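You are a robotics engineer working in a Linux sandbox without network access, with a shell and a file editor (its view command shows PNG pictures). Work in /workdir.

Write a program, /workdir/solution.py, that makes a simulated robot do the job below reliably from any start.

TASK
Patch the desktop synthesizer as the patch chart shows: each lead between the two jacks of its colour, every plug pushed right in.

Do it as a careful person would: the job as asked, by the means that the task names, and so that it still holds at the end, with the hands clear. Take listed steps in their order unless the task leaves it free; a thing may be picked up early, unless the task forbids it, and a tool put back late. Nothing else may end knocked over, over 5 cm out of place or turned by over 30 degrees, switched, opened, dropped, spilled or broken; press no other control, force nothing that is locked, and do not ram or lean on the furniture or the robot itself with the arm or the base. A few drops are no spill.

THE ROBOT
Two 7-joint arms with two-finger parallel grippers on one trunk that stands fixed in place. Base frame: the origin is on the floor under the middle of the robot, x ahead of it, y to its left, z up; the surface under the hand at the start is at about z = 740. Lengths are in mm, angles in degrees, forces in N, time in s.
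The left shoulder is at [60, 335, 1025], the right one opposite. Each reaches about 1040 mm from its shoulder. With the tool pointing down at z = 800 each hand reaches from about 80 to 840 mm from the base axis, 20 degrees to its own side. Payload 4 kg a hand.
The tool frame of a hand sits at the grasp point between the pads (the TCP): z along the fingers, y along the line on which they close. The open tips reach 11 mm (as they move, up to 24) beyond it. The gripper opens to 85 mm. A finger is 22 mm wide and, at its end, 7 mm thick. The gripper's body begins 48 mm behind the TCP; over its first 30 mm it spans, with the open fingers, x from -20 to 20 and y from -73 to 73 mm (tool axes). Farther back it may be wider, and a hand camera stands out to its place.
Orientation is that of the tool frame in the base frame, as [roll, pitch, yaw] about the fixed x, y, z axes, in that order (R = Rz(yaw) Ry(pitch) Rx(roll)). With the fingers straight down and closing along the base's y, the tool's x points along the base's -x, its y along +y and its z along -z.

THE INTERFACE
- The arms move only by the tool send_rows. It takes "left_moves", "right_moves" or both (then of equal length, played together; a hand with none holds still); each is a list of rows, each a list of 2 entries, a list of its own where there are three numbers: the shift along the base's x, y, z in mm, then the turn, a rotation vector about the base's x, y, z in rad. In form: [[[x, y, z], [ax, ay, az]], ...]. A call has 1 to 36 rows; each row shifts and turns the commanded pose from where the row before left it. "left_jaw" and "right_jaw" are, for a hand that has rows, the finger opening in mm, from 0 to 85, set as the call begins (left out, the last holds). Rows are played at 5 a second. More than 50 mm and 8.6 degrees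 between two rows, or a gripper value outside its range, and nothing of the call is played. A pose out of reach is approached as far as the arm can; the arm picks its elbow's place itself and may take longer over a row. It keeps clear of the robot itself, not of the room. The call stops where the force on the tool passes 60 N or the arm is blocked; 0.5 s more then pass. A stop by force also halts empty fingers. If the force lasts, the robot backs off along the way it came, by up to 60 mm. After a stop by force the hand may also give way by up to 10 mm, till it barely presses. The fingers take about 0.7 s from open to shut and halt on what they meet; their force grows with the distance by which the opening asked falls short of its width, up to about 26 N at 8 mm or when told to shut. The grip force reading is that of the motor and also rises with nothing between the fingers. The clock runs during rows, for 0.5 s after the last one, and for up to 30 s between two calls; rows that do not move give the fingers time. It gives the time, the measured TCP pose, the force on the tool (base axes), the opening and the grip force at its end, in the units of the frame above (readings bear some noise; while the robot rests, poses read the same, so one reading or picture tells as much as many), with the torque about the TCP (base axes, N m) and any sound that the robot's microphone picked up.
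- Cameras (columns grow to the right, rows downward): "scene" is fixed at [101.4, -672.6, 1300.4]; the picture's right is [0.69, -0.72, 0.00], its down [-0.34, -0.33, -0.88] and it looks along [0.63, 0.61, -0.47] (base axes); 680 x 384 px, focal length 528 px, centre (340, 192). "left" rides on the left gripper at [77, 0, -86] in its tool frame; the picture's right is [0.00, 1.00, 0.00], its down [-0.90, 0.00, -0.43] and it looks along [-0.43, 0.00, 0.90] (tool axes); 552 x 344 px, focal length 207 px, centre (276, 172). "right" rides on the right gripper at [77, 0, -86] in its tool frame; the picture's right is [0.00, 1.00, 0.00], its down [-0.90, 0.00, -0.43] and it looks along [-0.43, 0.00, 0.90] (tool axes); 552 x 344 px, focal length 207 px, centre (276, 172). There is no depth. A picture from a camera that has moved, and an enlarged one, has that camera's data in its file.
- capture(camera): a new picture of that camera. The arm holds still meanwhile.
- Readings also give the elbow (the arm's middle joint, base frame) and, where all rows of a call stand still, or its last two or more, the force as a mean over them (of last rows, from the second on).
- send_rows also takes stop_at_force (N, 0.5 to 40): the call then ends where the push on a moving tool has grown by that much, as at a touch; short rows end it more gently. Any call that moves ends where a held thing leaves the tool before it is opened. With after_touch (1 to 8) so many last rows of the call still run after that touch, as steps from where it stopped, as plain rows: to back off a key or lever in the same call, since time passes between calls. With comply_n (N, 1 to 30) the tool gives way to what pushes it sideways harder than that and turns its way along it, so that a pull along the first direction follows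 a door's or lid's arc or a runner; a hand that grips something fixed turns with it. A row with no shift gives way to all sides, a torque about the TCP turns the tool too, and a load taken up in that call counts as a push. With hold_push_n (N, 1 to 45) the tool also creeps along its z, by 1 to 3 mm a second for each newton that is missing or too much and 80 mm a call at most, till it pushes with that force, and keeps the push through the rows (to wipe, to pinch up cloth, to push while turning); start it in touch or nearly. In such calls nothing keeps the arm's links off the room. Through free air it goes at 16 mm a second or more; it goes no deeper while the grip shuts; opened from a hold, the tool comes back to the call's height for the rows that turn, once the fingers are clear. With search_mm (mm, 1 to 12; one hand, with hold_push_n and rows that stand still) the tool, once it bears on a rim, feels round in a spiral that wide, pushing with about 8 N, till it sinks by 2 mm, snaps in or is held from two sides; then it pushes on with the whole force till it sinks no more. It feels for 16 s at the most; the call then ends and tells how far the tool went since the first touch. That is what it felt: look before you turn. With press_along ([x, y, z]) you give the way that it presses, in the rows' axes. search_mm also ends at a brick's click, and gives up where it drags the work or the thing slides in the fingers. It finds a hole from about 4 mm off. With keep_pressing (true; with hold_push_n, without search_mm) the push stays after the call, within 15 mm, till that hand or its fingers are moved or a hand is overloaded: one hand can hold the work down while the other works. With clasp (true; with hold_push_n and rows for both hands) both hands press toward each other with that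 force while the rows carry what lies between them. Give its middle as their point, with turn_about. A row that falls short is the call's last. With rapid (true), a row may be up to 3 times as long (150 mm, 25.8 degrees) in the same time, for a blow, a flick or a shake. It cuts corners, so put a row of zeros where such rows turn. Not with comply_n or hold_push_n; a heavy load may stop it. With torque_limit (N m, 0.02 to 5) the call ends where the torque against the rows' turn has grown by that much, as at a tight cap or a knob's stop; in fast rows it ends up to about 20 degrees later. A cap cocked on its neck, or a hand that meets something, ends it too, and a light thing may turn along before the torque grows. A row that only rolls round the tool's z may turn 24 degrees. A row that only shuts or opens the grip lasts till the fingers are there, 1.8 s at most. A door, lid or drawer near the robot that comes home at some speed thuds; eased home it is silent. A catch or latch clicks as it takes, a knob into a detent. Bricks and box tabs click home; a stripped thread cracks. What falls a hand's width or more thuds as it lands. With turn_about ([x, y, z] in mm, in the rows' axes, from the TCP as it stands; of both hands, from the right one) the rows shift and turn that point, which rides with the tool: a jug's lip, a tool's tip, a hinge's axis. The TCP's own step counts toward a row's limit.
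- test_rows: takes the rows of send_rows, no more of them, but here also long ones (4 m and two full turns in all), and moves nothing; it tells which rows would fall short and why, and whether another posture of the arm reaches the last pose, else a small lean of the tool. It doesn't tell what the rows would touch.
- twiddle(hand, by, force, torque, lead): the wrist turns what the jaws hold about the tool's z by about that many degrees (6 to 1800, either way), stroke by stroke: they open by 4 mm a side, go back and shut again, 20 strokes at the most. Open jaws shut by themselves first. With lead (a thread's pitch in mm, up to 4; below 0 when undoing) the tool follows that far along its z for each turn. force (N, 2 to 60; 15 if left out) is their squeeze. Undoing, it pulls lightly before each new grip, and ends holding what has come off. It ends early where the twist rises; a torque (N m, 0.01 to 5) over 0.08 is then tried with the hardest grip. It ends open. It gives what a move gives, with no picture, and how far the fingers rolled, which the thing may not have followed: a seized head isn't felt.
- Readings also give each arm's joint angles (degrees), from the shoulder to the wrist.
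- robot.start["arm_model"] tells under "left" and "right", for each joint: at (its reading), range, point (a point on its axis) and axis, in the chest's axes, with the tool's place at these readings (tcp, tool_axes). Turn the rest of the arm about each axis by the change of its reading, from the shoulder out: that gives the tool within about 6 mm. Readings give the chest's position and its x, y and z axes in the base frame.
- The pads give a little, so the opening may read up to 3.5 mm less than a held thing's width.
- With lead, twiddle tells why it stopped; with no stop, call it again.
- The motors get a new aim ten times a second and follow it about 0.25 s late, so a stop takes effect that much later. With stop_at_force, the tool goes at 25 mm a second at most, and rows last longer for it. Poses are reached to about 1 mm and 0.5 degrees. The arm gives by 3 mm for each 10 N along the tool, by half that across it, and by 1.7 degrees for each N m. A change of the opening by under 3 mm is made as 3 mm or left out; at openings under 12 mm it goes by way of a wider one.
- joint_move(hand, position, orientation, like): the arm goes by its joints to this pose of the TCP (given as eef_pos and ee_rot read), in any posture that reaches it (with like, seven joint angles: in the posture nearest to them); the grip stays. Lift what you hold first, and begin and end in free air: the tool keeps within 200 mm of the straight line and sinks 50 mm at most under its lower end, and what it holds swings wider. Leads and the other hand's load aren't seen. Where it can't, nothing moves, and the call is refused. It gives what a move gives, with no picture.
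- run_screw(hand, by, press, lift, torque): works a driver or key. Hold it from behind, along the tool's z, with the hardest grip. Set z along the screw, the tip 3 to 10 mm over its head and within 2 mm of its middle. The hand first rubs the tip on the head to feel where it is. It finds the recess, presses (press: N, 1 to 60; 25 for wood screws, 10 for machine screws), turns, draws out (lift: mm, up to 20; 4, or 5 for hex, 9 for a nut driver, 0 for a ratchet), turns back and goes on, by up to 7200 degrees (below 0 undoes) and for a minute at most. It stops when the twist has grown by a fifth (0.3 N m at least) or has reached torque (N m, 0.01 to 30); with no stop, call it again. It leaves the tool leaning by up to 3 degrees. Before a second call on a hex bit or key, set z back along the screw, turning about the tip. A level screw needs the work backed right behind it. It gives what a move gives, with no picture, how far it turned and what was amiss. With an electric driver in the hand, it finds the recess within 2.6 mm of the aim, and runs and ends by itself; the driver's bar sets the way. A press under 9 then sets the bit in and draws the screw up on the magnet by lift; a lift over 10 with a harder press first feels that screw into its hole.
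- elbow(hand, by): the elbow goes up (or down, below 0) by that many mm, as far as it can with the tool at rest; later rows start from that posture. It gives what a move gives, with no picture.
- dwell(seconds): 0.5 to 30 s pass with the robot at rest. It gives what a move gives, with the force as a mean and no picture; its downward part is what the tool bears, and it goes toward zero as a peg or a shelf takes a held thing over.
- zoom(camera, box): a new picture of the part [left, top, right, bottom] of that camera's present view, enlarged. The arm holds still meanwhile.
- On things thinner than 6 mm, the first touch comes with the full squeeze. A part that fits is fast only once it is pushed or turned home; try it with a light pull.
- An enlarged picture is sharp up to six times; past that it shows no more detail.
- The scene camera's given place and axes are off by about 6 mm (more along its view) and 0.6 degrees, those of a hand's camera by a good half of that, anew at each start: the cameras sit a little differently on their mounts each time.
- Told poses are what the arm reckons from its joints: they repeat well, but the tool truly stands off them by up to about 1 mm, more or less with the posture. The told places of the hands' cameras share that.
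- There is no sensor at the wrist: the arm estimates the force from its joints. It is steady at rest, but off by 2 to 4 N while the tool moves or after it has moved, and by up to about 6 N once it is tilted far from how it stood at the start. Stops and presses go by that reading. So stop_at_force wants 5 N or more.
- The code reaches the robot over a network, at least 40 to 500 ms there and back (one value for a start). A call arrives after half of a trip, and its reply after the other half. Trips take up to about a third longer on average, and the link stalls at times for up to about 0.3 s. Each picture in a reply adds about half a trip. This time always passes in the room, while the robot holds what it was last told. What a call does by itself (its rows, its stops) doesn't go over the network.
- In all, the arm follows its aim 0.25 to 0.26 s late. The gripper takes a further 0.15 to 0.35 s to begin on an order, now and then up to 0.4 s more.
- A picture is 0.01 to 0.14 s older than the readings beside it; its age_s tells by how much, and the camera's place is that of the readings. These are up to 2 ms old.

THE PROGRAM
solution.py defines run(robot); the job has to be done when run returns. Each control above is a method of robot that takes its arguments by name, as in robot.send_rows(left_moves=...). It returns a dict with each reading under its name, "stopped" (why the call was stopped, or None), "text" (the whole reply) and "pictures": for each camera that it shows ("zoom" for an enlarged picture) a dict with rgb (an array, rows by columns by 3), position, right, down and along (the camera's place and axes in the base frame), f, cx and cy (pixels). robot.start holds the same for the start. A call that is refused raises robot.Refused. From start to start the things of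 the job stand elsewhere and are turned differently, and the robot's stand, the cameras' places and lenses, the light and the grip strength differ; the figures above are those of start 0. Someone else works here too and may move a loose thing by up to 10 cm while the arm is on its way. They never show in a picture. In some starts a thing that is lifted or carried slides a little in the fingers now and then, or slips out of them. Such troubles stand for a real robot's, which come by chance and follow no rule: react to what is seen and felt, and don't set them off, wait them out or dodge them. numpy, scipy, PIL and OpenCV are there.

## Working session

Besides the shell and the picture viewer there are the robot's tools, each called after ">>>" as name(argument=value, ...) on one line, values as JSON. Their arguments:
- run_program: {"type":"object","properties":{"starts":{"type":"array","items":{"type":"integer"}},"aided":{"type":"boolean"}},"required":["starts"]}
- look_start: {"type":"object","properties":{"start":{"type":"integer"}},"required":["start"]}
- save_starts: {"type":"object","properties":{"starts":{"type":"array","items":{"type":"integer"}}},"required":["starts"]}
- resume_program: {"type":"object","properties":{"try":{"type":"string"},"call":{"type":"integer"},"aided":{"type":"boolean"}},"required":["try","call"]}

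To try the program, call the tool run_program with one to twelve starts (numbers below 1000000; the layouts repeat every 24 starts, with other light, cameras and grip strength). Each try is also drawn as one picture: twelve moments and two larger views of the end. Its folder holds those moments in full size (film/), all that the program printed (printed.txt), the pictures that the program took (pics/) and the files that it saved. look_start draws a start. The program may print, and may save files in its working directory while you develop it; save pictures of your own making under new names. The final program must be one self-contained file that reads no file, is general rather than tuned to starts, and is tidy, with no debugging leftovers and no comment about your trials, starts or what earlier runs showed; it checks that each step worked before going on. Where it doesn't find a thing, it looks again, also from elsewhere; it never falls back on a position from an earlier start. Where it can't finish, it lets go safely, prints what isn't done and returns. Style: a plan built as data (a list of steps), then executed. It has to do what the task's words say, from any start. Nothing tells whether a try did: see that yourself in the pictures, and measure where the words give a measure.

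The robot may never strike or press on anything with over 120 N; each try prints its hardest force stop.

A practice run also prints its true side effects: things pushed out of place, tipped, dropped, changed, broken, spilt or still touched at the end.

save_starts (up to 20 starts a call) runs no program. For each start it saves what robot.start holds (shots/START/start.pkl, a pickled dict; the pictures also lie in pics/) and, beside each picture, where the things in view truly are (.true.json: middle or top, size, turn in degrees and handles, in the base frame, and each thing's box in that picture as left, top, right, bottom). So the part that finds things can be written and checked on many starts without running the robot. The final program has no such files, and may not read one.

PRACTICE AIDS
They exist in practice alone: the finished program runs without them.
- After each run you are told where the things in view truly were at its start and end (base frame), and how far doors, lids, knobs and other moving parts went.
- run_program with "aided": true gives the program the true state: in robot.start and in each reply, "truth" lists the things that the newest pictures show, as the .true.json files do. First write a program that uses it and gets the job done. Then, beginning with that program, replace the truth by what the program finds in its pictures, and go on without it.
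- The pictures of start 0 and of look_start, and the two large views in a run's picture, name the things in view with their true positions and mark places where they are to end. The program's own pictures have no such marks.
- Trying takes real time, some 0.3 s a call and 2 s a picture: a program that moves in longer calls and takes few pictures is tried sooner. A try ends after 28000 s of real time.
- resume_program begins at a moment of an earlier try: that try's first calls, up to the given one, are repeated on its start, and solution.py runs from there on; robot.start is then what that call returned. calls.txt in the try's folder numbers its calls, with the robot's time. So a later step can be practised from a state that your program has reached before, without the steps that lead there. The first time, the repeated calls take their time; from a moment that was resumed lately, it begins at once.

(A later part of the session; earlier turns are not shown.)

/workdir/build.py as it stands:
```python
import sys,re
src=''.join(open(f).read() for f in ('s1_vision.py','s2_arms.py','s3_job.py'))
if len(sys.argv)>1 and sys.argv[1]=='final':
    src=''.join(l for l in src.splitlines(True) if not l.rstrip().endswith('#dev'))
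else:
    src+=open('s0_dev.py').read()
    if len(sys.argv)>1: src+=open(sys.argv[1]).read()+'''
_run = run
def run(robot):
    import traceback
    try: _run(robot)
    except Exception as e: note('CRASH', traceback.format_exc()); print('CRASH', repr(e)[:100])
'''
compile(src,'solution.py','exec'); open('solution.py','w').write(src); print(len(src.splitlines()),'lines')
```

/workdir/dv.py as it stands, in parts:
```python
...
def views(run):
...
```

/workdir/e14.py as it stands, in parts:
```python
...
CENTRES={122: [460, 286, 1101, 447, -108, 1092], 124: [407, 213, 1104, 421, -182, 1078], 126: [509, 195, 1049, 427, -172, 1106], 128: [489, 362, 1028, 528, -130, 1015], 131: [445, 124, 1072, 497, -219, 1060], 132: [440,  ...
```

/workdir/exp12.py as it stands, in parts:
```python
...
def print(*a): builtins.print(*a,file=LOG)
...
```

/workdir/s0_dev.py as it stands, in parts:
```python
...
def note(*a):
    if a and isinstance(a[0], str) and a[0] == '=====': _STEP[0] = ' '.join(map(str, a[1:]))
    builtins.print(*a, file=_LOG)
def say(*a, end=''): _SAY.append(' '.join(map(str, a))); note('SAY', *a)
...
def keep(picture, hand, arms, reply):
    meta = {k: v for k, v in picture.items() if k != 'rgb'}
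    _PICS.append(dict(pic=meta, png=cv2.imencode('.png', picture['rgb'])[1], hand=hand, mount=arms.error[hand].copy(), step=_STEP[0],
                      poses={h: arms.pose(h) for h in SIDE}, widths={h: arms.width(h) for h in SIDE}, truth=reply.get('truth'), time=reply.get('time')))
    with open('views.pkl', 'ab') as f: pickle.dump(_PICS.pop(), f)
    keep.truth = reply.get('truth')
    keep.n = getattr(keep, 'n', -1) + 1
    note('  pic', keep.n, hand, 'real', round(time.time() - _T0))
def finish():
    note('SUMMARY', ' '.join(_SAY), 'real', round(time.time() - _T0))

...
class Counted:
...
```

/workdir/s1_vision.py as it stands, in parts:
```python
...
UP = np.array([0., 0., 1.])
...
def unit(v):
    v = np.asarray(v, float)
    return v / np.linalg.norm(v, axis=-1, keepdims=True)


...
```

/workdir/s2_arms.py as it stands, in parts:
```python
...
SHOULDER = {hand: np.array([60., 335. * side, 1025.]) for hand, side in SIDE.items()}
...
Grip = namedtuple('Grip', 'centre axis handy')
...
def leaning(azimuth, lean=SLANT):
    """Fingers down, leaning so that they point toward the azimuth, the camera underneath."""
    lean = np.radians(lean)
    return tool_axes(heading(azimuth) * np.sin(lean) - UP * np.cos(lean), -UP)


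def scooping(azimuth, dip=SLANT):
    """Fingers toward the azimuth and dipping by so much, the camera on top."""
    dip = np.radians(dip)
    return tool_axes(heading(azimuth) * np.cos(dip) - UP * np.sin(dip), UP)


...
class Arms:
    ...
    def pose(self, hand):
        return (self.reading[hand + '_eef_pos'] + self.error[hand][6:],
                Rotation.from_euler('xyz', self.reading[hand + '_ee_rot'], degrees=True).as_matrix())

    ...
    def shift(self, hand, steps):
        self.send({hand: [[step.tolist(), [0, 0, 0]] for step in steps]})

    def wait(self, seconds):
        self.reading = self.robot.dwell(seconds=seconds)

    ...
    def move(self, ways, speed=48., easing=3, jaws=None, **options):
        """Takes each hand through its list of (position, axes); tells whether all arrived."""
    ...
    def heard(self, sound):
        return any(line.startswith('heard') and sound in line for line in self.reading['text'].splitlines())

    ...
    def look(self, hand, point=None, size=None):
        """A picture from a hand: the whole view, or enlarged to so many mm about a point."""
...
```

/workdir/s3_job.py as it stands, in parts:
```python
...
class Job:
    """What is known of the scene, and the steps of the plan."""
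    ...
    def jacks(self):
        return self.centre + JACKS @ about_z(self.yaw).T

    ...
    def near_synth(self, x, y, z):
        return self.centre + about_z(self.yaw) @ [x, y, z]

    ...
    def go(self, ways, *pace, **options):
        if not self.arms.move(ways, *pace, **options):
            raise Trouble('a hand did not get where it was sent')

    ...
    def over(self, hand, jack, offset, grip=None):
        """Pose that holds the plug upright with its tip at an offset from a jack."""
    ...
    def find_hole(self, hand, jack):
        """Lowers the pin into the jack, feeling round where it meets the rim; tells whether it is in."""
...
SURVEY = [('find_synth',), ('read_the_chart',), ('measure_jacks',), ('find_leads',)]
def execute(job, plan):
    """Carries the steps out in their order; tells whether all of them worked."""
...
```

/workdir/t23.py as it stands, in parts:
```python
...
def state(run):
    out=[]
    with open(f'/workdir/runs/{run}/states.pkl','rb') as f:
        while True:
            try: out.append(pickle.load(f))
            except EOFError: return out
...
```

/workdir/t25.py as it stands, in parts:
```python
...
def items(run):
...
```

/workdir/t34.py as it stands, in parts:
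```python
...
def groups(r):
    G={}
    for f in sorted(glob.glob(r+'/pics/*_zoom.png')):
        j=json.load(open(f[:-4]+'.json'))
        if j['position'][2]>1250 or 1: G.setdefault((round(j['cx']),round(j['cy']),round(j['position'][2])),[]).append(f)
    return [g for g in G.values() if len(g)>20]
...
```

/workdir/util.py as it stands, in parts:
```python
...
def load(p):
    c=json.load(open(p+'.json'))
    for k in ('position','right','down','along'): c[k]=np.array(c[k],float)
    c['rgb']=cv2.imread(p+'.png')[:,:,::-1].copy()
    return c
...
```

>>> run_program(starts=[122,124,126,128,131,132,133,134], aided=true)

```text
start 122: the program ran to its end; ended at 489 s after 93 calls; force stops 0; side effects: none; picture: runs/042_start122/film.png
truly, at the start (base frame, mm): red synth lead middle [651.0, -215.0, 756.0]; red patch plug middle [635.0, -106.0, 760.0], turned 180.0 degrees; red patch plug middle [673.0, -107.0, 760.0], turned -2.0 degrees; blue synth lead middle [748.0, 475.0, 756.0]; blue patch plug middle [726.0, 368.0, 760.0], turned 176.0 degrees; blue patch plug middle [764.0, 367.0, 760.0], turned 0.0 degrees; yellow synth lead middle [803.0, -219.0, 756.0]; yellow patch plug middle [787.0, -110.0, 760.0], turned 180.0 degrees; yellow patch plug middle [825.0, -112.0, 760.0], turned -3.0 degrees; green synth lead middle [596.0, 480.0, 756.0]; green patch plug middle [574.0, 372.0, 760.0], turned 176.0 degrees; green patch plug middle [612.0, 371.0, 760.0], turned 1.0 degrees; orange synth lead middle [824.0, 473.0, 756.0]; orange patch plug middle [802.0, 365.0, 760.0], turned 177.0 degrees; orange patch plug middle [840.0, 364.0, 760.0], turned 0.0 degrees; purple synth lead middle [727.0, -217.0, 756.0]
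truly, at the end (base frame, mm): red synth lead middle [651.0, -215.0, 756.0]; red patch plug middle [635.0, -106.0, 760.0], turned -180.0 degrees; red patch plug middle [673.0, -107.0, 760.0], turned -4.0 degrees; blue synth lead middle [748.0, 475.0, 756.0]; blue patch plug middle [726.0, 368.0, 760.0], turned 177.0 degrees; blue patch plug middle [764.0, 367.0, 760.0], turned -1.0 degrees; yellow synth lead middle [803.0, -219.0, 756.0]; yellow patch plug middle [787.0, -110.0, 760.0], turned 180.0 degrees; yellow patch plug middle [825.0, -112.0, 760.0], turned -2.0 degrees; green synth lead middle [596.0, 480.0, 756.0]; green patch plug middle [574.0, 372.0, 760.0], turned 176.0 degrees; green patch plug middle [612.0, 371.0, 760.0], turned -1.0 degrees; orange synth lead middle [824.0, 473.0, 756.0]; orange patch plug middle [802.0, 365.0, 760.0], turned 178.0 degrees; orange patch plug middle [840.0, 364.0, 760.0], turned -1.0 degrees; purple synth lead middle [727.0, -217.0, 756.0]

start 124: the program ran to its end; ended at 578 s after 143 calls; force stops 0; side effects: none; picture: runs/042_start124/film.png
truly, at the start (base frame, mm): red synth lead middle [654.0, -217.0, 756.0]; red patch plug middle [636.0, -109.0, 760.0], turned -179.0 degrees; red patch plug middle [674.0, -109.0, 760.0], turned -1.0 degrees; blue synth lead middle [736.0, 474.0, 756.0]; blue patch plug middle [717.0, 366.0, 760.0], turned 177.0 degrees; blue patch plug middle [754.0, 366.0, 760.0], turned 1.0 degrees; yellow synth lead middle [806.0, -219.0, 756.0]; yellow patch plug middle [788.0, -110.0, 760.0], turned -179.0 degrees; yellow patch plug middle [826.0, -111.0, 760.0], turned -1.0 degrees; green synth lead middle [585.0, 476.0, 756.0]; green patch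 plug middle [565.0, 368.0, 760.0], turned 177.0 degrees; green patch plug middle [602.0, 367.0, 760.0], turned 2.0 degrees; orange synth lead middle [812.0, 474.0, 756.0]; orange patch plug middle [793.0, 366.0, 760.0], turned 178.0 degrees; orange patch plug middle [830.0, 365.0, 760.0], turned 1.0 degrees; purple synth lead middle [730.0, -218.0, 756.0]
truly, at the end (base frame, mm): red synth lead middle [654.0, -217.0, 756.0]; red patch plug middle [636.0, -109.0, 760.0], turned -179.0 degrees; red patch plug middle [674.0, -109.0, 760.0], turned -2.0 degrees; blue synth lead middle [736.0, 474.0, 756.0]; blue patch plug middle [717.0, 366.0, 760.0], turned 179.0 degrees; blue patch plug middle [754.0, 366.0, 760.0], turned 0.0 degrees; yellow synth lead middle [806.0, -219.0, 756.0]; yellow patch plug middle [788.0, -110.0, 760.0], turned -179.0 degrees; yellow patch plug middle [826.0, -111.0, 760.0], turned -3.0 degrees; green synth lead middle [585.0, 476.0, 756.0]; green patch plug middle [565.0, 368.0, 760.0], turned 179.0 degrees; green patch plug middle [602.0, 367.0, 760.0], turned 0.0 degrees; orange synth lead middle [812.0, 474.0, 756.0]; orange patch plug middle [793.0, 366.0, 760.0], turned 179.0 degrees; orange patch plug middle [830.0, 365.0, 760.0], turned 0.0 degrees; purple synth lead middle [730.0, -218.0, 756.0]

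start 126: the program ran to its end; ended at 453 s after 265 calls; force stops 0; side effects: none; picture: runs/042_start126/film.png
truly, at the start (base frame, mm): red synth lead middle [661.0, -271.0, 756.0]; red patch plug middle [641.0, -163.0, 760.0], turned -178.0 degrees; red patch plug middle [679.0, -163.0, 760.0], turned 0.0 degrees; blue synth lead middle [731.0, 422.0, 756.0]; blue patch plug middle [713.0, 313.0, 760.0], turned 178.0 degrees; blue patch plug middle [751.0, 314.0, 760.0], turned 2.0 degrees; yellow synth lead middle [813.0, -270.0, 756.0]; yellow patch plug middle [793.0, -162.0, 760.0], turned -178.0 degrees; yellow patch plug middle [831.0, -162.0, 760.0], turned 0.0 degrees; green synth lead middle [579.0, 421.0, 756.0]; green patch plug middle [561.0, 312.0, 760.0], turned 178.0 degrees; green patch plug middle [599.0, 312.0, 760.0], turned 3.0 degrees; orange synth lead middle [807.0, 422.0, 756.0]; orange patch plug middle [789.0, 314.0, 760.0], turned 179.0 degrees; orange patch plug middle [827.0, 314.0, 760.0], turned 3.0 degrees; purple synth lead middle [737.0, -271.0, 756.0]
truly, at the end (base frame, mm): red synth lead middle [661.0, -271.0, 756.0]; red patch plug middle [641.0, -163.0, 760.0], turned -177.0 degrees; red patch plug middle [679.0, -163.0, 760.0], turned -2.0 degrees; blue synth lead middle [731.0, 422.0, 756.0]; blue patch plug middle [713.0, 313.0, 760.0], turned 180.0 degrees; blue patch plug middle [751.0, 314.0, 760.0], turned 1.0 degrees; yellow synth lead middle [813.0, -270.0, 756.0]; yellow patch plug middle [793.0, -162.0, 760.0], turned -177.0 degrees; yellow patch plug middle [831.0, -162.0, 760.0], turned -3.0 degrees; green synth lead middle [579.0, 421.0, 756.0]; green patch plug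 middle [561.0, 312.0, 760.0], turned 180.0 degrees; green patch plug middle [599.0, 312.0, 760.0], turned 1.0 degrees; orange synth lead middle [807.0, 422.0, 756.0]; orange patch plug middle [789.0, 314.0, 760.0], turned 180.0 degrees; orange patch plug middle [827.0, 314.0, 760.0], turned 1.0 degrees; purple synth lead middle [737.0, -271.0, 756.0]

start 128: the program ran to its end; ended at 393 s after 239 calls; force stops 0; side effects: none; picture: runs/042_start128/film.png
truly, at the start (base frame, mm): red synth lead middle [648.0, -126.0, 756.0]; red patch plug middle [634.0, -17.0, 760.0], turned 179.0 degrees; red patch plug middle [672.0, -18.0, 760.0], turned -3.0 degrees; blue synth lead middle [755.0, 563.0, 756.0]; blue patch plug middle [731.0, 455.0, 760.0], turned 175.0 degrees; blue patch plug middle [769.0, 454.0, 760.0], turned -1.0 degrees; yellow synth lead middle [800.0, -132.0, 756.0]; yellow patch plug middle [786.0, -24.0, 760.0], turned 179.0 degrees; yellow patch plug middle [824.0, -25.0, 760.0], turned -3.0 degrees; green synth lead middle [603.0, 569.0, 756.0]; green patch plug middle [579.0, 462.0, 760.0], turned 175.0 degrees; green patch plug middle [617.0, 460.0, 760.0], turned 0.0 degrees; orange synth lead middle [831.0, 559.0, 756.0]; orange patch plug middle [807.0, 452.0, 760.0], turned 176.0 degrees; orange patch plug middle [845.0, 450.0, 760.0], turned -1.0 degrees; purple synth lead middle [724.0, -129.0, 756.0]
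truly, at the end (base frame, mm): red synth lead middle [648.0, -126.0, 756.0]; red patch plug middle [634.0, -17.0, 760.0], turned 180.0 degrees; red patch plug middle [672.0, -18.0, 760.0], turned -3.0 degrees; blue synth lead middle [755.0, 563.0, 756.0]; blue patch plug middle [731.0, 455.0, 760.0], turned 177.0 degrees; blue patch plug middle [769.0, 454.0, 760.0], turned -2.0 degrees; yellow synth lead middle [800.0, -132.0, 756.0]; yellow patch plug middle [786.0, -24.0, 760.0], turned 179.0 degrees; yellow patch plug middle [824.0, -25.0, 760.0], turned -4.0 degrees; green synth lead middle [603.0, 569.0, 756.0]; green patch plug middle [579.0, 462.0, 760.0], turned 177.0 degrees; green patch plug middle [617.0, 461.0, 760.0], turned -2.0 degrees; orange synth lead middle [831.0, 559.0, 756.0]; orange patch plug middle [807.0, 452.0, 760.0], turned 177.0 degrees; orange patch plug middle [845.0, 450.0, 760.0], turned -2.0 degrees; purple synth lead middle [724.0, -129.0, 756.0]

start 131: the program ran to its end; ended at 463 s after 91 calls; force stops 0; side effects: none; picture: runs/042_start131/film.png
truly, at the start (base frame, mm): red synth lead middle [661.0, -314.0, 756.0]; red patch plug middle [638.0, -206.0, 760.0], turned -176.0 degrees; red patch plug middle [675.0, -205.0, 760.0], turned 1.0 degrees; blue synth lead middle [711.0, 381.0, 756.0]; blue patch plug middle [696.0, 273.0, 760.0], turned 180.0 degrees; blue patch plug middle [734.0, 274.0, 760.0], turned 4.0 degrees; yellow synth lead middle [812.0, -308.0, 756.0]; yellow patch plug middle [789.0, -200.0, 760.0], turned -177.0 degrees; yellow patch plug middle [827.0, -199.0, 760.0], turned 1.0 degrees; green synth lead middle [559.0, 376.0, 756.0]; green patch plug middle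 [544.0, 267.0, 760.0], turned 180.0 degrees; green patch plug middle [582.0, 268.0, 760.0], turned 5.0 degrees; orange synth lead middle [787.0, 384.0, 756.0]; orange patch plug middle [772.0, 275.0, 760.0], turned -179.0 degrees; orange patch plug middle [810.0, 277.0, 760.0], turned 4.0 degrees; purple synth lead middle [737.0, -311.0, 756.0]
truly, at the end (base frame, mm): red synth lead middle [661.0, -314.0, 756.0]; red patch plug middle [638.0, -206.0, 760.0], turned -176.0 degrees; red patch plug middle [675.0, -205.0, 760.0], turned 0.0 degrees; blue synth lead middle [711.0, 381.0, 756.0]; blue patch plug middle [696.0, 273.0, 760.0], turned -179.0 degrees; blue patch plug middle [734.0, 274.0, 760.0], turned 3.0 degrees; yellow synth lead middle [812.0, -308.0, 756.0]; yellow patch plug middle [789.0, -200.0, 760.0], turned -176.0 degrees; yellow patch plug middle [827.0, -199.0, 760.0], turned -2.0 degrees; green synth lead middle [559.0, 376.0, 756.0]; green patch plug middle [544.0, 267.0, 760.0], turned -178.0 degrees; green patch plug middle [582.0, 268.0, 760.0], turned 3.0 degrees; orange synth lead middle [787.0, 384.0, 756.0]; orange patch plug middle [772.0, 275.0, 760.0], turned -179.0 degrees; orange patch plug middle [810.0, 277.0, 760.0], turned 3.0 degrees; purple synth lead middle [737.0, -311.0, 756.0]

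start 132: the program ran to its end; ended at 565 s after 139 calls; force stops 0; side effects: none; picture: runs/042_start132/film.png
truly, at the start (base frame, mm): red synth lead middle [649.0, -312.0, 756.0]; red patch plug middle [629.0, -204.0, 760.0], turned -178.0 degrees; red patch plug middle [667.0, -204.0, 760.0], turned 0.0 degrees; blue synth lead middle [721.0, 381.0, 756.0]; blue patch plug middle [703.0, 272.0, 760.0], turned 178.0 degrees; blue patch plug middle [741.0, 272.0, 760.0], turned 2.0 degrees; yellow synth lead middle [801.0, -312.0, 756.0]; yellow patch plug middle [781.0, -204.0, 760.0], turned -178.0 degrees; yellow patch plug middle [819.0, -203.0, 760.0], turned -1.0 degrees; green synth lead middle [569.0, 380.0, 756.0]; green patch plug middle [551.0, 271.0, 760.0], turned 178.0 degrees; green patch plug middle [589.0, 272.0, 760.0], turned 3.0 degrees; orange synth lead middle [797.0, 381.0, 756.0]; orange patch plug middle [779.0, 273.0, 760.0], turned 179.0 degrees; orange patch plug middle [817.0, 273.0, 760.0], turned 2.0 degrees; purple synth lead middle [725.0, -312.0, 756.0]
truly, at the end (base frame, mm): red synth lead middle [649.0, -312.0, 756.0]; red patch plug middle [629.0, -204.0, 760.0], turned -175.0 degrees; red patch plug middle [667.0, -204.0, 760.0], turned -1.0 degrees; blue synth lead middle [721.0, 381.0, 756.0]; blue patch plug middle [703.0, 272.0, 760.0], turned 179.0 degrees; blue patch plug middle [741.0, 272.0, 760.0], turned 1.0 degrees; yellow synth lead middle [801.0, -312.0, 756.0]; yellow patch plug middle [781.0, -204.0, 760.0], turned -176.0 degrees; yellow patch plug middle [819.0, -203.0, 760.0], turned -1.0 degrees; green synth lead middle [569.0, 380.0, 756.0]; green patch plug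 middle [551.0, 271.0, 760.0], turned 180.0 degrees; green patch plug middle [589.0, 272.0, 760.0], turned 1.0 degrees; orange synth lead middle [797.0, 381.0, 756.0]; orange patch plug middle [779.0, 273.0, 760.0], turned 179.0 degrees; orange patch plug middle [817.0, 273.0, 760.0], turned 1.0 degrees; purple synth lead middle [725.0, -312.0, 756.0]

start 133: the program ran to its end; ended at 410 s after 262 calls; force stops 0; side effects: none; picture: runs/042_start133/film.png
truly, at the start (base frame, mm): red synth lead middle [663.0, -334.0, 756.0]; red patch plug middle [642.0, -226.0, 760.0], turned -178.0 degrees; red patch plug middle [680.0, -226.0, 760.0], turned 0.0 degrees; blue synth lead middle [727.0, 360.0, 756.0]; blue patch plug middle [710.0, 251.0, 760.0], turned 179.0 degrees; blue patch plug middle [748.0, 252.0, 760.0], turned 2.0 degrees; yellow synth lead middle [815.0, -332.0, 756.0]; yellow patch plug middle [794.0, -224.0, 760.0], turned -178.0 degrees; yellow patch plug middle [832.0, -223.0, 760.0], turned 0.0 degrees; green synth lead middle [575.0, 357.0, 756.0]; green patch plug middle [558.0, 249.0, 760.0], turned 178.0 degrees; green patch plug middle [596.0, 249.0, 760.0], turned 3.0 degrees; orange synth lead middle [803.0, 361.0, 756.0]; orange patch plug middle [786.0, 252.0, 760.0], turned 179.0 degrees; orange patch plug middle [824.0, 253.0, 760.0], turned 3.0 degrees; purple synth lead middle [739.0, -333.0, 756.0]
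truly, at the end (base frame, mm): red synth lead middle [663.0, -334.0, 756.0]; red patch plug middle [642.0, -226.0, 760.0], turned -177.0 degrees; red patch plug middle [680.0, -226.0, 760.0], turned -1.0 degrees; blue synth lead middle [727.0, 360.0, 756.0]; blue patch plug middle [710.0, 251.0, 760.0], turned -180.0 degrees; blue patch plug middle [748.0, 252.0, 760.0], turned 2.0 degrees; yellow synth lead middle [815.0, -332.0, 756.0]; yellow patch plug middle [794.0, -224.0, 760.0], turned -177.0 degrees; yellow patch plug middle [832.0, -223.0, 760.0], turned 0.0 degrees; green synth lead middle [575.0, 357.0, 756.0]; green patch plug middle [558.0, 249.0, 760.0], turned -180.0 degrees; green patch plug middle [596.0, 249.0, 760.0], turned 2.0 degrees; orange synth lead middle [803.0, 361.0, 756.0]; orange patch plug middle [786.0, 252.0, 760.0], turned 180.0 degrees; orange patch plug middle [824.0, 253.0, 760.0], turned 2.0 degrees; purple synth lead middle [739.0, -333.0, 756.0]

start 134: the program ran to its end; ended at 371 s after 320 calls; force stops 0; side effects: none; picture: runs/042_start134/film.png
truly, at the start (base frame, mm): red synth lead middle [644.0, -331.0, 756.0]; red patch plug middle [624.0, -223.0, 760.0], turned -178.0 degrees; red patch plug middle [662.0, -223.0, 760.0], turned 0.0 degrees; blue synth lead middle [713.0, 362.0, 756.0]; blue patch plug middle [695.0, 254.0, 760.0], turned 178.0 degrees; blue patch plug middle [733.0, 254.0, 760.0], turned 2.0 degrees; yellow synth lead middle [796.0, -330.0, 756.0]; yellow patch plug middle [776.0, -222.0, 760.0], turned -178.0 degrees; yellow patch plug middle [814.0, -221.0, 760.0], turned 0.0 degrees; green synth lead middle [561.0, 361.0, 756.0]; green patch plug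 middle [543.0, 252.0, 760.0], turned 178.0 degrees; green patch plug middle [581.0, 252.0, 760.0], turned 3.0 degrees; orange synth lead middle [789.0, 363.0, 756.0]; orange patch plug middle [771.0, 254.0, 760.0], turned 179.0 degrees; orange patch plug middle [809.0, 255.0, 760.0], turned 3.0 degrees; purple synth lead middle [720.0, -331.0, 756.0]
truly, at the end (base frame, mm): red synth lead middle [644.0, -331.0, 756.0]; red patch plug middle [624.0, -223.0, 760.0], turned -177.0 degrees; red patch plug middle [662.0, -223.0, 760.0], turned -1.0 degrees; blue synth lead middle [713.0, 362.0, 756.0]; blue patch plug middle [695.0, 254.0, 760.0], turned 179.0 degrees; blue patch plug middle [733.0, 254.0, 760.0], turned 1.0 degrees; yellow synth lead middle [796.0, -330.0, 756.0]; yellow patch plug middle [776.0, -222.0, 760.0], turned -178.0 degrees; yellow patch plug middle [814.0, -221.0, 760.0], turned -5.0 degrees; green synth lead middle [561.0, 361.0, 756.0]; green patch plug middle [543.0, 252.0, 760.0], turned 179.0 degrees; green patch plug middle [581.0, 252.0, 760.0], turned 1.0 degrees; orange synth lead middle [789.0, 363.0, 756.0]; orange patch plug middle [771.0, 254.0, 760.0], turned 180.0 degrees; orange patch plug middle [809.0, 255.0, 760.0], turned 1.0 degrees; purple synth lead middle [720.0, -331.0, 756.0]
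```

```bash
cd /workdir; for r in runs/042*; do echo -n "$r "; grep -h "^SAY" $r/log.txt | sed 's/^SAY//' | tr '\n' ' ' | cut -c1-250; echo; done; for s in 122 124 126; do awk '/^W ready/{f=1} f' runs/042_start$s/log.txt | grep "^   t" | sed -n 3,6p | cut -c1-100; done
```

```text
runs/042_start122  A  END 53 108 

runs/042_start124  B  END 51 52 

runs/042_start126  C  END 73 74 

runs/042_start128  D  END 50 51 

runs/042_start131  A  END 51 104 

runs/042_start132  B  END 49 50 

runs/042_start133  C  END 72 73 

runs/042_start134  D  END 70 71 

   t 72.2 R 138.0 l [663.2, 130.7, 832.0] [-179.8, 10.0, 160.1] F [0.3, -0.9, -0.9] w 0.0 q [-2, 56,
   t 80.3 R 150.1 l [663.0, 130.8, 832.4] [-179.8, 10.0, 160.1] F [-1.2, 0.7, -0.4] w 0.0 q [-2, 56,
   t 88.3 R 160.5 l [663.0, 130.7, 831.8] [-179.8, 9.9, 160.1] F [0.3, 0.2, 0.1] w 0.0 q [-2, 56, -4
   t 96.3 R 169.7 l [663.3, 130.4, 832.2] [-179.8, 9.9, 160.1] F [-1.0, 0.2, -1.9] w 0.0 q [-2, 56, 
   t 62.5 R 110.1 l [659.7, 129.0, 832.4] [-179.8, 9.9, 159.9] F [-1.2, -2.1, -1.0] w 0.0 q [-6, 60,
   t 72.8 R 122.4 l [659.8, 128.8, 832.4] [-179.8, 9.9, 159.9] F [1.8, -2.6, -0.1] w 0.0 q [-6, 60, 
   t 83.1 R 134.3 l [659.2, 129.1, 832.3] [-179.8, 9.9, 159.9] F [-0.4, -1.7, -2.4] w 0.0 q [-6, 60,
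   t 93.5 R 146.8 l [659.8, 128.4, 832.6] [-179.8, 9.9, 159.9] F [1.7, -0.9, -2.2] w 0.0 q [-6, 60, 
   t 53.7 R 107.0 l [661.0, 76.4, 824.6] [-179.8, 10.0, 160.3] F [-0.7, 0.9, 1.4] w 0.0 q [5, 58, -4
   t 54.9 R 110.1 l [660.5, 76.1, 832.8] [179.7, 10.2, 160.2] F [0.9, 0.2, 0.4] w 0.0 q [5, 57, -40,
   t 59.2 R 116.3 l [660.6, 76.6, 824.4] [179.8, 10.1, 159.7] F [0.0, 1.1, 2.8] w 0.0 q [5, 57, -39,
   t 60.3 R 118.8 l [661.2, 76.8, 833.3] [-179.7, 10.1, 159.8] F [0.3, 1.3, -0.9] w 0.0 q [5, 57, -4
```

```bash
cd /workdir; grep -n "34[0-9]\.[0-9] s\|35[0-9]\.[0-9] s\|t=34\|t=35" runs/039_start126/calls.txt | cut -c1-260 | head -20; tail -3 runs/039_start126/calls.txt | cut -c1-300; grep -h "THUD" -B3 runs/036_start126/log.txt | cut -c1-140 | head -10; cat e8.py | head -20
```

```text
130:130 340.6 s send_rows
131:131 342.0 s send_rows
132:132 342.2 s zoom
133:133 342.6 s zoom
134:134 344.8 s send_rows
135:135 345.1 s zoom
136:136 345.4 s zoom
137:137 348.7 s send_rows
138:138 350.8 s send_rows
139:139 352.1 s send_rows
140:140 352.4 s zoom
141:141 352.7 s zoom
142:142 355.0 s send_rows
143:143 355.2 s zoom
144:144 355.6 s zoom
145:145 358.8 s send_rows
215 448.9 s send_rows
216 449.2 s zoom
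217 449.5 s zoom
call 152
   t 315.0 l [501.6, 59.9, 1052.1] [-179.7, 35.0, 128.2] F [0.4, 1.9, 1.7] w 45.5 q [-34, 38, -90, 104, 49, 46, 162]
   !! None ['heard: thud, thud']
SAY THUD
--
  pic 54 right real 837
   t 336.0 r [619.5, 121.8, 834.0] [179.7, 35.4, -160.3] F [1.9, 0.3, 2.3] w 11.5 q [26, 55, -35, 82, 81, 39, 97]
   !! stopped in row 13 (right hand): the force on the tool changed by as much as was asked; the commanded pose now lies on the row's line, 
SAY THUD
--

RESUME = ('029_start102', 178)
def run(robot):
    job = Job(Counted(robot)); resumed(job); job.lead = 'white'; arms = job.arms
    def watch():
        r = robot.capture(camera='scene')
        P = sorted((t['name'][:2], *map(int, t['centre']), t['yaw']) for t in r['truth'] if 'plug' in t['name'] and t['centre'][1] > 280)
        note('WATCH', P); return P
    h = 'left'
    first = watch()
    job.bring(h, 10)
    way = 0.28 * unit((SHOULDER[h] - job.jacks[10]) * [1, 1, 0]) - UP
    for speed in [1.0] * 7 + [2.75] * 7:
        if not job.find_hole(h, 10): break
        n = round(18 / speed); z = arms.pose(h)[0][2]
        arms.shift(h, [way * speed] * n)
        note('CYCLE', speed, arms.heard('snap'), arms.reading[h + '_force'])
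        arms.shift(h, [(-n * speed * way - (z - arms.pose(h)[0][2] - 1) * UP) / 3] * 3)
        P = watch()
        if max(abs(a[1] - b[1]) for a, b in zip(P, first)) > 8: break
```

```bash
cd /workdir; cat > e15.py <<'E'
def run(robot):
    with open('/workdir/runs/039_start126/states.pkl', 'rb') as f:
        while True:
            try: n, state, mount, lens, plan = pickle.load(f)
            except EOFError: break
    robot.start.setdefault('pictures', {})
    job = Job(Counted(robot)); arms = job.arms
    job.centre, job.yaw, job.lead = state['centre'], state['yaw'], 'yellow'
    job.held = {h: Grip(*g[1:]) for h, g in state['held'].items()}
    arms.error, arms.lens = mount, lens
    def watch(tag):
        robot.zoom(camera='scene', box=[100, 100, 300, 250])
        T = robot.zoom(camera='scene', box=[250, 150, 600, 384])['truth']
        print(tag, arms.reading['time'], [(t['name'][:2], *map(int, t['centre'])) for t in T if 'plug' in t['name'] and t['name'][:2] in ('re', 'pu')])
    h, jack = 'left', 4
    way = 0.28 * unit((SHOULDER[h] - job.jacks[jack]) * [1, 1, 0]) - UP
    watch('first')
    for k in range(3):
        job.find_hole(h, jack)
        z = arms.pose(h)[0][2]
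        arms.shift(h, [way * 3] * 7); print(arms.reading['time'], arms.reading['left_force'], arms.heard('snap'))
        arms.shift(h, [(-21 * way - (z - arms.pose(h)[0][2] - 1) * UP) / 3] * 3)
        watch('snap')
        arms.move({h: [job.over(h, jack, 4 * UP)]}, 4, 1)
        watch('pop')
E
python3 build.py e15.py
```

```text
1295 lines
```

>>> resume_program(try="039_start126", call=134, aided=true)

```text
start 126: the program ran to its end; ended at 376 s after 26 calls; force stops 0; side effects: patch yellow a is still touched; patch yellow b is still touched; picture: runs/043_start126/film.png
truly, at the start (base frame, mm): red synth lead middle [661.0, -271.0, 756.0]; red patch plug middle [641.0, -163.0, 760.0], turned -178.0 degrees; red patch plug middle [679.0, -163.0, 760.0], turned 0.0 degrees; blue synth lead middle [731.0, 422.0, 756.0]; blue patch plug middle [713.0, 313.0, 760.0], turned 178.0 degrees; blue patch plug middle [751.0, 314.0, 760.0], turned 2.0 degrees; yellow synth lead middle [813.0, -270.0, 756.0]; yellow patch plug middle [793.0, -162.0, 760.0], turned -178.0 degrees; yellow patch plug middle [831.0, -162.0, 760.0], turned 0.0 degrees; green synth lead middle [579.0, 421.0, 756.0]; green patch plug middle [561.0, 312.0, 760.0], turned 178.0 degrees; green patch plug middle [599.0, 312.0, 760.0], turned 3.0 degrees; orange synth lead middle [807.0, 422.0, 756.0]; orange patch plug middle [789.0, 314.0, 760.0], turned 179.0 degrees; orange patch plug middle [827.0, 314.0, 760.0], turned 3.0 degrees; purple synth lead middle [737.0, -271.0, 756.0]
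truly, at the end (base frame, mm): red synth lead middle [664.0, -329.0, 757.0]; red patch plug middle [706.0, -232.0, 762.0], turned -52.0 degrees; red patch plug middle [688.0, -224.0, 760.0], turned -17.0 degrees; blue synth lead middle [731.0, 422.0, 756.0]; blue patch plug middle [713.0, 313.0, 760.0], turned 179.0 degrees; blue patch plug middle [751.0, 314.0, 760.0], turned 1.0 degrees; yellow synth lead middle [656.0, -21.0, 904.0]; yellow patch plug middle [641.0, -96.0, 919.0], turned 1.0 degrees; yellow patch plug middle [638.0, 94.0, 831.0], turned 139.0 degrees; green synth lead middle [579.0, 421.0, 756.0]; green patch plug middle [561.0, 312.0, 760.0], turned 179.0 degrees; green patch plug middle [599.0, 312.0, 760.0], turned 2.0 degrees; orange synth lead middle [807.0, 422.0, 756.0]; orange patch plug middle [789.0, 314.0, 760.0], turned -180.0 degrees; orange patch plug middle [827.0, 314.0, 760.0], turned 1.0 degrees; purple synth lead middle [731.0, -276.0, 756.0]
first 344.8 [('re', 641, -163, 760), ('re', 679, -163, 760)]
350.9 [-0.1, 1.3, 25.2] True
snap 352.2 [('re', 657, -167, 760), ('re', 668, -166, 761)]
pop 354.8 [('re', 642, -173, 760), ('re', 655, -175, 760)]
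360.5 [-0.5, 1.0, 25.0] True
snap 361.9 [('re', 638, -180, 760), ('re', 652, -182, 760)]
pop 364.8 [('re', 630, -185, 760), ('re', 649, -185, 760)]
370.4 [2.0, 1.4, 25.1] True
snap 371.8 [('re', 681, -207, 761), ('re', 696, -206, 760)]
pop 374.8 [('re', 706, -230, 763), ('re', 690, -224, 764)]
```

```bash
cd /workdir; python3 - <<'E'
s=open('e15.py').read()
a=s.index("    watch('first')")
open('e15h.py','w').write(s[:a].replace("        robot.zoom(camera='scene', box=[100, 100, 300, 250])\n",""))
E
cat e15h.py - > e15.py <<'E'
    arms.wait(10); watch('waited')
    job.find_hole(h, jack); watch('touched'); print(arms.reading['left_force'])
    arms.wait(2); watch('waited')
    for k in range(7):
        arms.shift(h, [way * 3]); print(arms.reading['left_force'], arms.heard('snap'), end=' '); watch('push')
    arms.shift(h, [-way * 8] * 3); watch('eased')
E
python3 build.py e15.py
```

```text
1291 lines
```

>>> resume_program(try="039_start126", call=134, aided=true)

```text
start 126: the program ran to its end; ended at 373 s after 22 calls; force stops 0; side effects: patch yellow a is still touched; patch yellow b is still touched; picture: runs/044_start126/film.png
truly, at the start (base frame, mm): red synth lead middle [661.0, -271.0, 756.0]; red patch plug middle [641.0, -163.0, 760.0], turned -178.0 degrees; red patch plug middle [679.0, -163.0, 760.0], turned 0.0 degrees; blue synth lead middle [731.0, 422.0, 756.0]; blue patch plug middle [713.0, 313.0, 760.0], turned 178.0 degrees; blue patch plug middle [751.0, 314.0, 760.0], turned 2.0 degrees; yellow synth lead middle [813.0, -270.0, 756.0]; yellow patch plug middle [793.0, -162.0, 760.0], turned -178.0 degrees; yellow patch plug middle [831.0, -162.0, 760.0], turned 0.0 degrees; green synth lead middle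 [579.0, 421.0, 756.0]; green patch plug middle [561.0, 312.0, 760.0], turned 178.0 degrees; green patch plug middle [599.0, 312.0, 760.0], turned 3.0 degrees; orange synth lead middle [807.0, 422.0, 756.0]; orange patch plug middle [789.0, 314.0, 760.0], turned 179.0 degrees; orange patch plug middle [827.0, 314.0, 760.0], turned 3.0 degrees; purple synth lead middle [737.0, -271.0, 756.0]
truly, at the end (base frame, mm): red synth lead middle [691.0, -292.0, 758.0]; red patch plug middle [713.0, -186.0, 761.0], turned 179.0 degrees; red patch plug middle [729.0, -191.0, 762.0], turned 167.0 degrees; blue synth lead middle [731.0, 422.0, 756.0]; yellow synth lead middle [656.0, -22.0, 901.0]; yellow patch plug middle [641.0, -96.0, 918.0], turned 1.0 degrees; yellow patch plug middle [638.0, 93.0, 825.0], turned 139.0 degrees; green synth lead middle [579.0, 421.0, 756.0]; green patch plug middle [561.0, 312.0, 760.0], turned 180.0 degrees; green patch plug middle [599.0, 312.0, 760.0], turned 2.0 degrees; orange synth lead middle [807.0, 422.0, 756.0]; purple synth lead middle [747.0, -275.0, 756.0]; purple patch plug middle [761.0, -170.0, 761.0], turned -10.0 degrees; purple patch plug middle [776.0, -169.0, 760.0], turned 155.0 degrees; white synth lead middle [621.0, -298.0, 756.0]; white patch plug middle [671.0, -202.0, 760.0], turned 144.0 degrees
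waited 355.6 [('re', 641, -163, 760), ('re', 679, -163, 760), ('pu', 717, -163, 760), ('pu', 755, -162, 760)]
touched 358.5 [('re', 640, -168, 760), ('re', 654, -166, 760), ('pu', 717, -163, 760), ('pu', 755, -162, 760)]
[0.5, 2.0, 2.0]
waited 361.6 [('re', 620, -174, 760), ('re', 634, -172, 760), ('pu', 717, -163, 760), ('pu', 755, -162, 760)]
[2.0, 0.2, 4.8] False push 362.9 [('re', 619, -174, 760), ('re', 646, -171, 761), ('pu', 717, -163, 760), ('pu', 755, -162, 760)]
[1.7, 1.0, 5.9] False push 364.3 [('re', 639, -174, 760), ('re', 655, -170, 761), ('pu', 717, -163, 760), ('pu', 755, -162, 760)]
[4.3, -1.5, 7.0] False push 365.6 [('re', 646, -178, 763), ('re', 657, -174, 761), ('pu', 717, -163, 760), ('pu', 755, -162, 760)]
[5.0, -3.0, 9.4] False push 366.9 [('re', 653, -176, 761), ('re', 667, -172, 760), ('pu', 717, -163, 760), ('pu', 755, -162, 760)]
[3.1, -1.8, 11.8] False push 368.1 [('re', 663, -173, 763), ('re', 677, -170, 765), ('pu', 717, -163, 760), ('pu', 755, -162, 760)]
[0.2, -1.4, 14.6] False push 369.4 [('re', 672, -175, 762), ('re', 685, -173, 760), ('pu', 717, -163, 760), ('pu', 755, -162, 760)]
[5.3, 0.9, 12.0] True push 370.8 [('re', 681, -179, 760), ('re', 702, -178, 761), ('pu', 717, -163, 760), ('pu', 755, -162, 760)]
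eased 372.5 [('re', 714, -186, 761), ('re', 728, -190, 760), ('pu', 758, -168, 760), ('pu', 781, -169, 760)]
```

```bash
cd /workdir; for s in 122 124 126; do echo == $s; grep "^W " runs/037_start$s/log.txt | awk '{printf "%s:", substr($2,1,4); for(i=5;i<=NF;i++){n=split($i,a,","); printf " %s%s", substr($i,1,2), a[n]}; printf " | "}' | cut -c1-1500; echo; done; ls runs/039_start126/pics | grep -c true; cat > t35.py <<'E'
import pickle,sys,glob,numpy as np
for r in sorted(glob.glob('runs/'+sys.argv[1]+'*')):
    out=[];first={}
    with open(r+'/views.pkl','rb') as f:
        while True:
            try: e=pickle.load(f)
            except EOFError: break
            for t in e['truth'] or []:
                if 'plug' in t['name'] and abs(t['centre'][2]-760)<4:
                    d=(t['yaw']+90)%180-90
                    if abs(d)>12: out.append(f"{e['step'][:14]}:{t['name'][:2]}{t['centre'][0]:.0f}={t['yaw']:.0f}")
    print(r[9:],out[:14])
E
python3 t35.py 036 | cut -c1-420
```

```text
== 122
pick: | pick: re-1 bl2 bl-1 gr2 gr-2 or1 or-1 | pick: re3 bl-2 bl1 gr-2 gr2 or-1 or1 | pick: | catc: | watc: | watc: | catc: | catc: | make: | brin: re1 | find: re1 gr1 gr-2 | push: gr1 | push: gr1 or1 | loos: gr-1 gr-1 or-1 | let_: re1 | lift: | park: | brin: bl-1 or-1 | find: bl1 or1 or1 | push: | push: bl1 or1 | push: bl1 or1 | loos: bl-1 or-1 or-2 | let_: gr1 gr1 or1 or-2 | lift: gr-1 gr-1 or-1 or3 | park: | pick: | pick: re-5 bl1 bl-1 gr1 gr-1 or2 or-3 | pick: re5 bl-1 bl1 gr-1 gr1 or-1 or3 | pick: | catc: | watc: | watc: | catc: | catc: | make: | brin: or-2 | find: or-1 | find: re1 or1 or3 | push: or166 | push: re-1 or-167 | loos: | let_: | lift: | park: | brin: gr1 or1 | find: re1 gr-1 | push: or6 | push: re-1 or14 | push: or93 | push: bl1 or43 | loos: gr1 or-159 | let_: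 | lift: | park: | pick: | pick: | pick: or1 | pick: | catc: | watc: | watc: | catc: | catc: | make: | brin: bl-1 bl1 gr-1 gr-1 or-1 | find: bl-1 gr1 or1 | find: bl1 gr1 | push: | push: | loos: | let_: | lift: bl-1 | park: bl-1 gr-1 gr1 or-1 | brin: bl1 gr-1 | find: gr1 or1 | push: bl1 or-1 | push: | push: | loos: bl1 gr-1 | let_: bl-1 gr1 or2 | lift: bl1 bl-1 gr-1 or-2 | park: | run: | run: | run: | run: | run: | run: | 

== 124
pick: | pick: re-1 bl2 bl-1 gr2 gr-2 or1 or-1 | pick: re1 re-1 bl-2 bl1 gr-2 gr2 or-1 or1 | pick: | catc: | watc: | watc: | catc: | catc: | make: | brin: | find: re-1 | push: or1 | push: | push: | loos: | let_: | lift: | park: or-1 | brin: | find: re-1 or1 | push: gr1 | push: gr1 or1 | push: bl1 bl1 | push: gr1 | loos: re1 bl1 bl-1 gr2 gr-3 or-1 | let_: or-1 | lift: or-1 or1 | park: | pick: | pick: re-1 re1 bl-1 gr-2 or2 or-2 | pick: re1 re-1 bl1 gr1 or-2 or1 | pick: | catc: | watc: | watc: | catc: | catc: | make: | brin: or1 | find: re-1 | push: or1 | push: | push: | loos: or-2 or1 | let_: | lift: or1 | park: or-1 | brin: or-1 or1 | find: or1 or-1 | push: | push: | push: | loos: re1 or1 or-1 | let_: | lift: | park: | pick: | pick: bl-1 gr-1 or-1 | pick: bl1 or-2 or4 | pick: | catc: | watc: | watc: | catc: | catc: | make: | brin: or2 | find: gr-1 or1 or-4 | push: or-1 | push: | loos: | let_: | lift: gr1 gr1 | park: | brin: gr-1 | find: gr1 | push: | push: | push: | push: bl-1 | loos: bl0 gr-1 | let_: | lift: or1 | park: | run: | run: | run: | run: | run: | run: | 

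== 126
pick: | pick: re-1 bl2 bl-1 gr2 gr-2 or1 or-2 | pick: re1 re-1 bl-2 bl1 gr-2 gr2 or-1 or1 | pick: | catc: | watc: | watc: | catc: | catc: | make: | brin: | find: or1 | push: | push: | loos: re1 | let_: | lift: re-1 | park: or-1 | brin: bl2 bl-1 gr2 gr-2 or1 or-1 | find: re1 gr1 | push: | push: | push: | loos: re1 re-1 gr-1 | let_: re-1 | lift: | park: | pick: | pick: re-1 re1 | pick: re2 | pick: | catc: | watc: | watc: | catc: | catc: | make: | brin: re-1 gr1 | find: re-1 | push: | push: | push: | loos: bl1 | let_: | lift: | park: re2 | brin: re-2 bl-1 | find: re1 gr-1 | push: bl-1 gr-1 | push: | loos: | let_: | lift: | park: | pick: | pick: bl1 gr1 | pick: or-1 | pick: | catc: | watc: | watc: | catc: | catc: | make: | brin: | find: | push: bl-1 gr-1 gr1 | push: bl-1 bl1 gr-4 | loos: bl2 gr5 or1 | let_: or-1 | lift: | park: | brin: | find: or1 | push: | push: bl-1 | loos: or1 | let_: bl1 or-1 | lift: | park: | run: | run: | run: | run: | run: | run: | 

0
start122 ['plug_in red 2:gr602=102', 'plug_in red 16:bl687=160']
start124 []
start126 []
start128 []
start131 ['catch white:gr581=15', 'catch white:gr581=15', 'catch white:gr581=15', 'catch white:gr581=15', 'make_ready whi:gr581=15', 'make_ready whi:gr581=15', 'plug_in white :gr581=15', 'plug_in white :gr581=71', 'plug_in white :gr581=16']
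start132 []
start133 []
start134 ['plug_in purple:bl696=159', 'plug_in pink 9:bl697=137']
start135 []
start137 []
start143 ['plug_in green :bl866=94', 'pick pink:bl682=125']
start146 []
```

```bash
cd /workdir; python3 - <<'E'
import glob,json,re
C={}
key={122:1,126:2,143:3,146:4,98:5,102:6,124:6,131:5,132:4,133:3,134:2,135:1}
for s in key:
    r=glob.glob(f'/workdir/runs/036_start{s}')+glob.glob(f'/workdir/runs/029_start{s}')
    js=[json.load(open(r[0]+f'/pics/000_{h}.json'))['position'] for h in ('left','right')]
    C[s]=[round(x) for x in [js[0][0]+77,js[0][1],js[0][2]-86,js[1][0]+77,js[1][1],js[1][2]-86]]
open('e16.py','w').write(f'CENTRES={C}\nKEY={key}\n'+'''
def run(robot):
    job = Job(Counted(robot)); arms = job.arms
    execute(job, SURVEY[:3])
    v = KEY[min(CENTRES, key=lambda s: np.linalg.norm(np.subtract(CENTRES[s], np.r_[robot.start['left_eef_pos'], robot.start['right_eef_pos']])))]
    say('V', v)
    def watch(tag):
        _STEP[0] = tag
        arms.look('left', job.near_synth(40, 250, -40), 130)
        note('W', tag, arms.reading['right_force'], sorted((*map(int, t['centre']), t['name'][:2], t['yaw']) for t in keep.truth if 'plug' in t['name']))
    h = 'right'; axes = leaning(20, 10)
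    spot = job.near_synth(-36, {1: 120, 2: -140}.get(v, 0), 0)
    arms.move({'left': [(job.near_synth(20, 345, 90), scooping(-72, 55))]})
    job.go({h: [(spot + 160 * UP, axes), (spot + 40 * UP, axes)]}, 36, jaws={h: 0})
    watch('start')
    arms.move({h: [(spot + 10 * UP, axes)]}, 2, 1, stop_at_force=6)
    z = arms.pose(h)[0]
    way = 0.2 * unit((SHOULDER[h] - spot) * [1, 1, 0]) - UP
    for k in range(1000):
        arms.move({h: [(z + 4 * UP, axes)]}, 6, 1); arms.wait(2 if v != 5 else 5)
        watch('off')
        d = {3: 12, 4: 12, 6: 30}.get(v, 19)
        side = {3: np.array([4., 0, 0]), 4: np.array([0, 4., 0])}.get(v, 0 * UP) * (1 if k // 4 % 2 else -1)
        arms.shift(h, [-4 * UP] + [way * d / 4] * 4 + [side])
        if v != 6: arms.wait(2 if v != 5 else 10)
        watch('on')
        arms.shift(h, [-side] + [-way * d / 2] * 2)
        if time.time() - _T0 > 760: break
    say('END', k)
    finish()
''')
E
python3 build.py e16.py
```

```text
1302 lines
```

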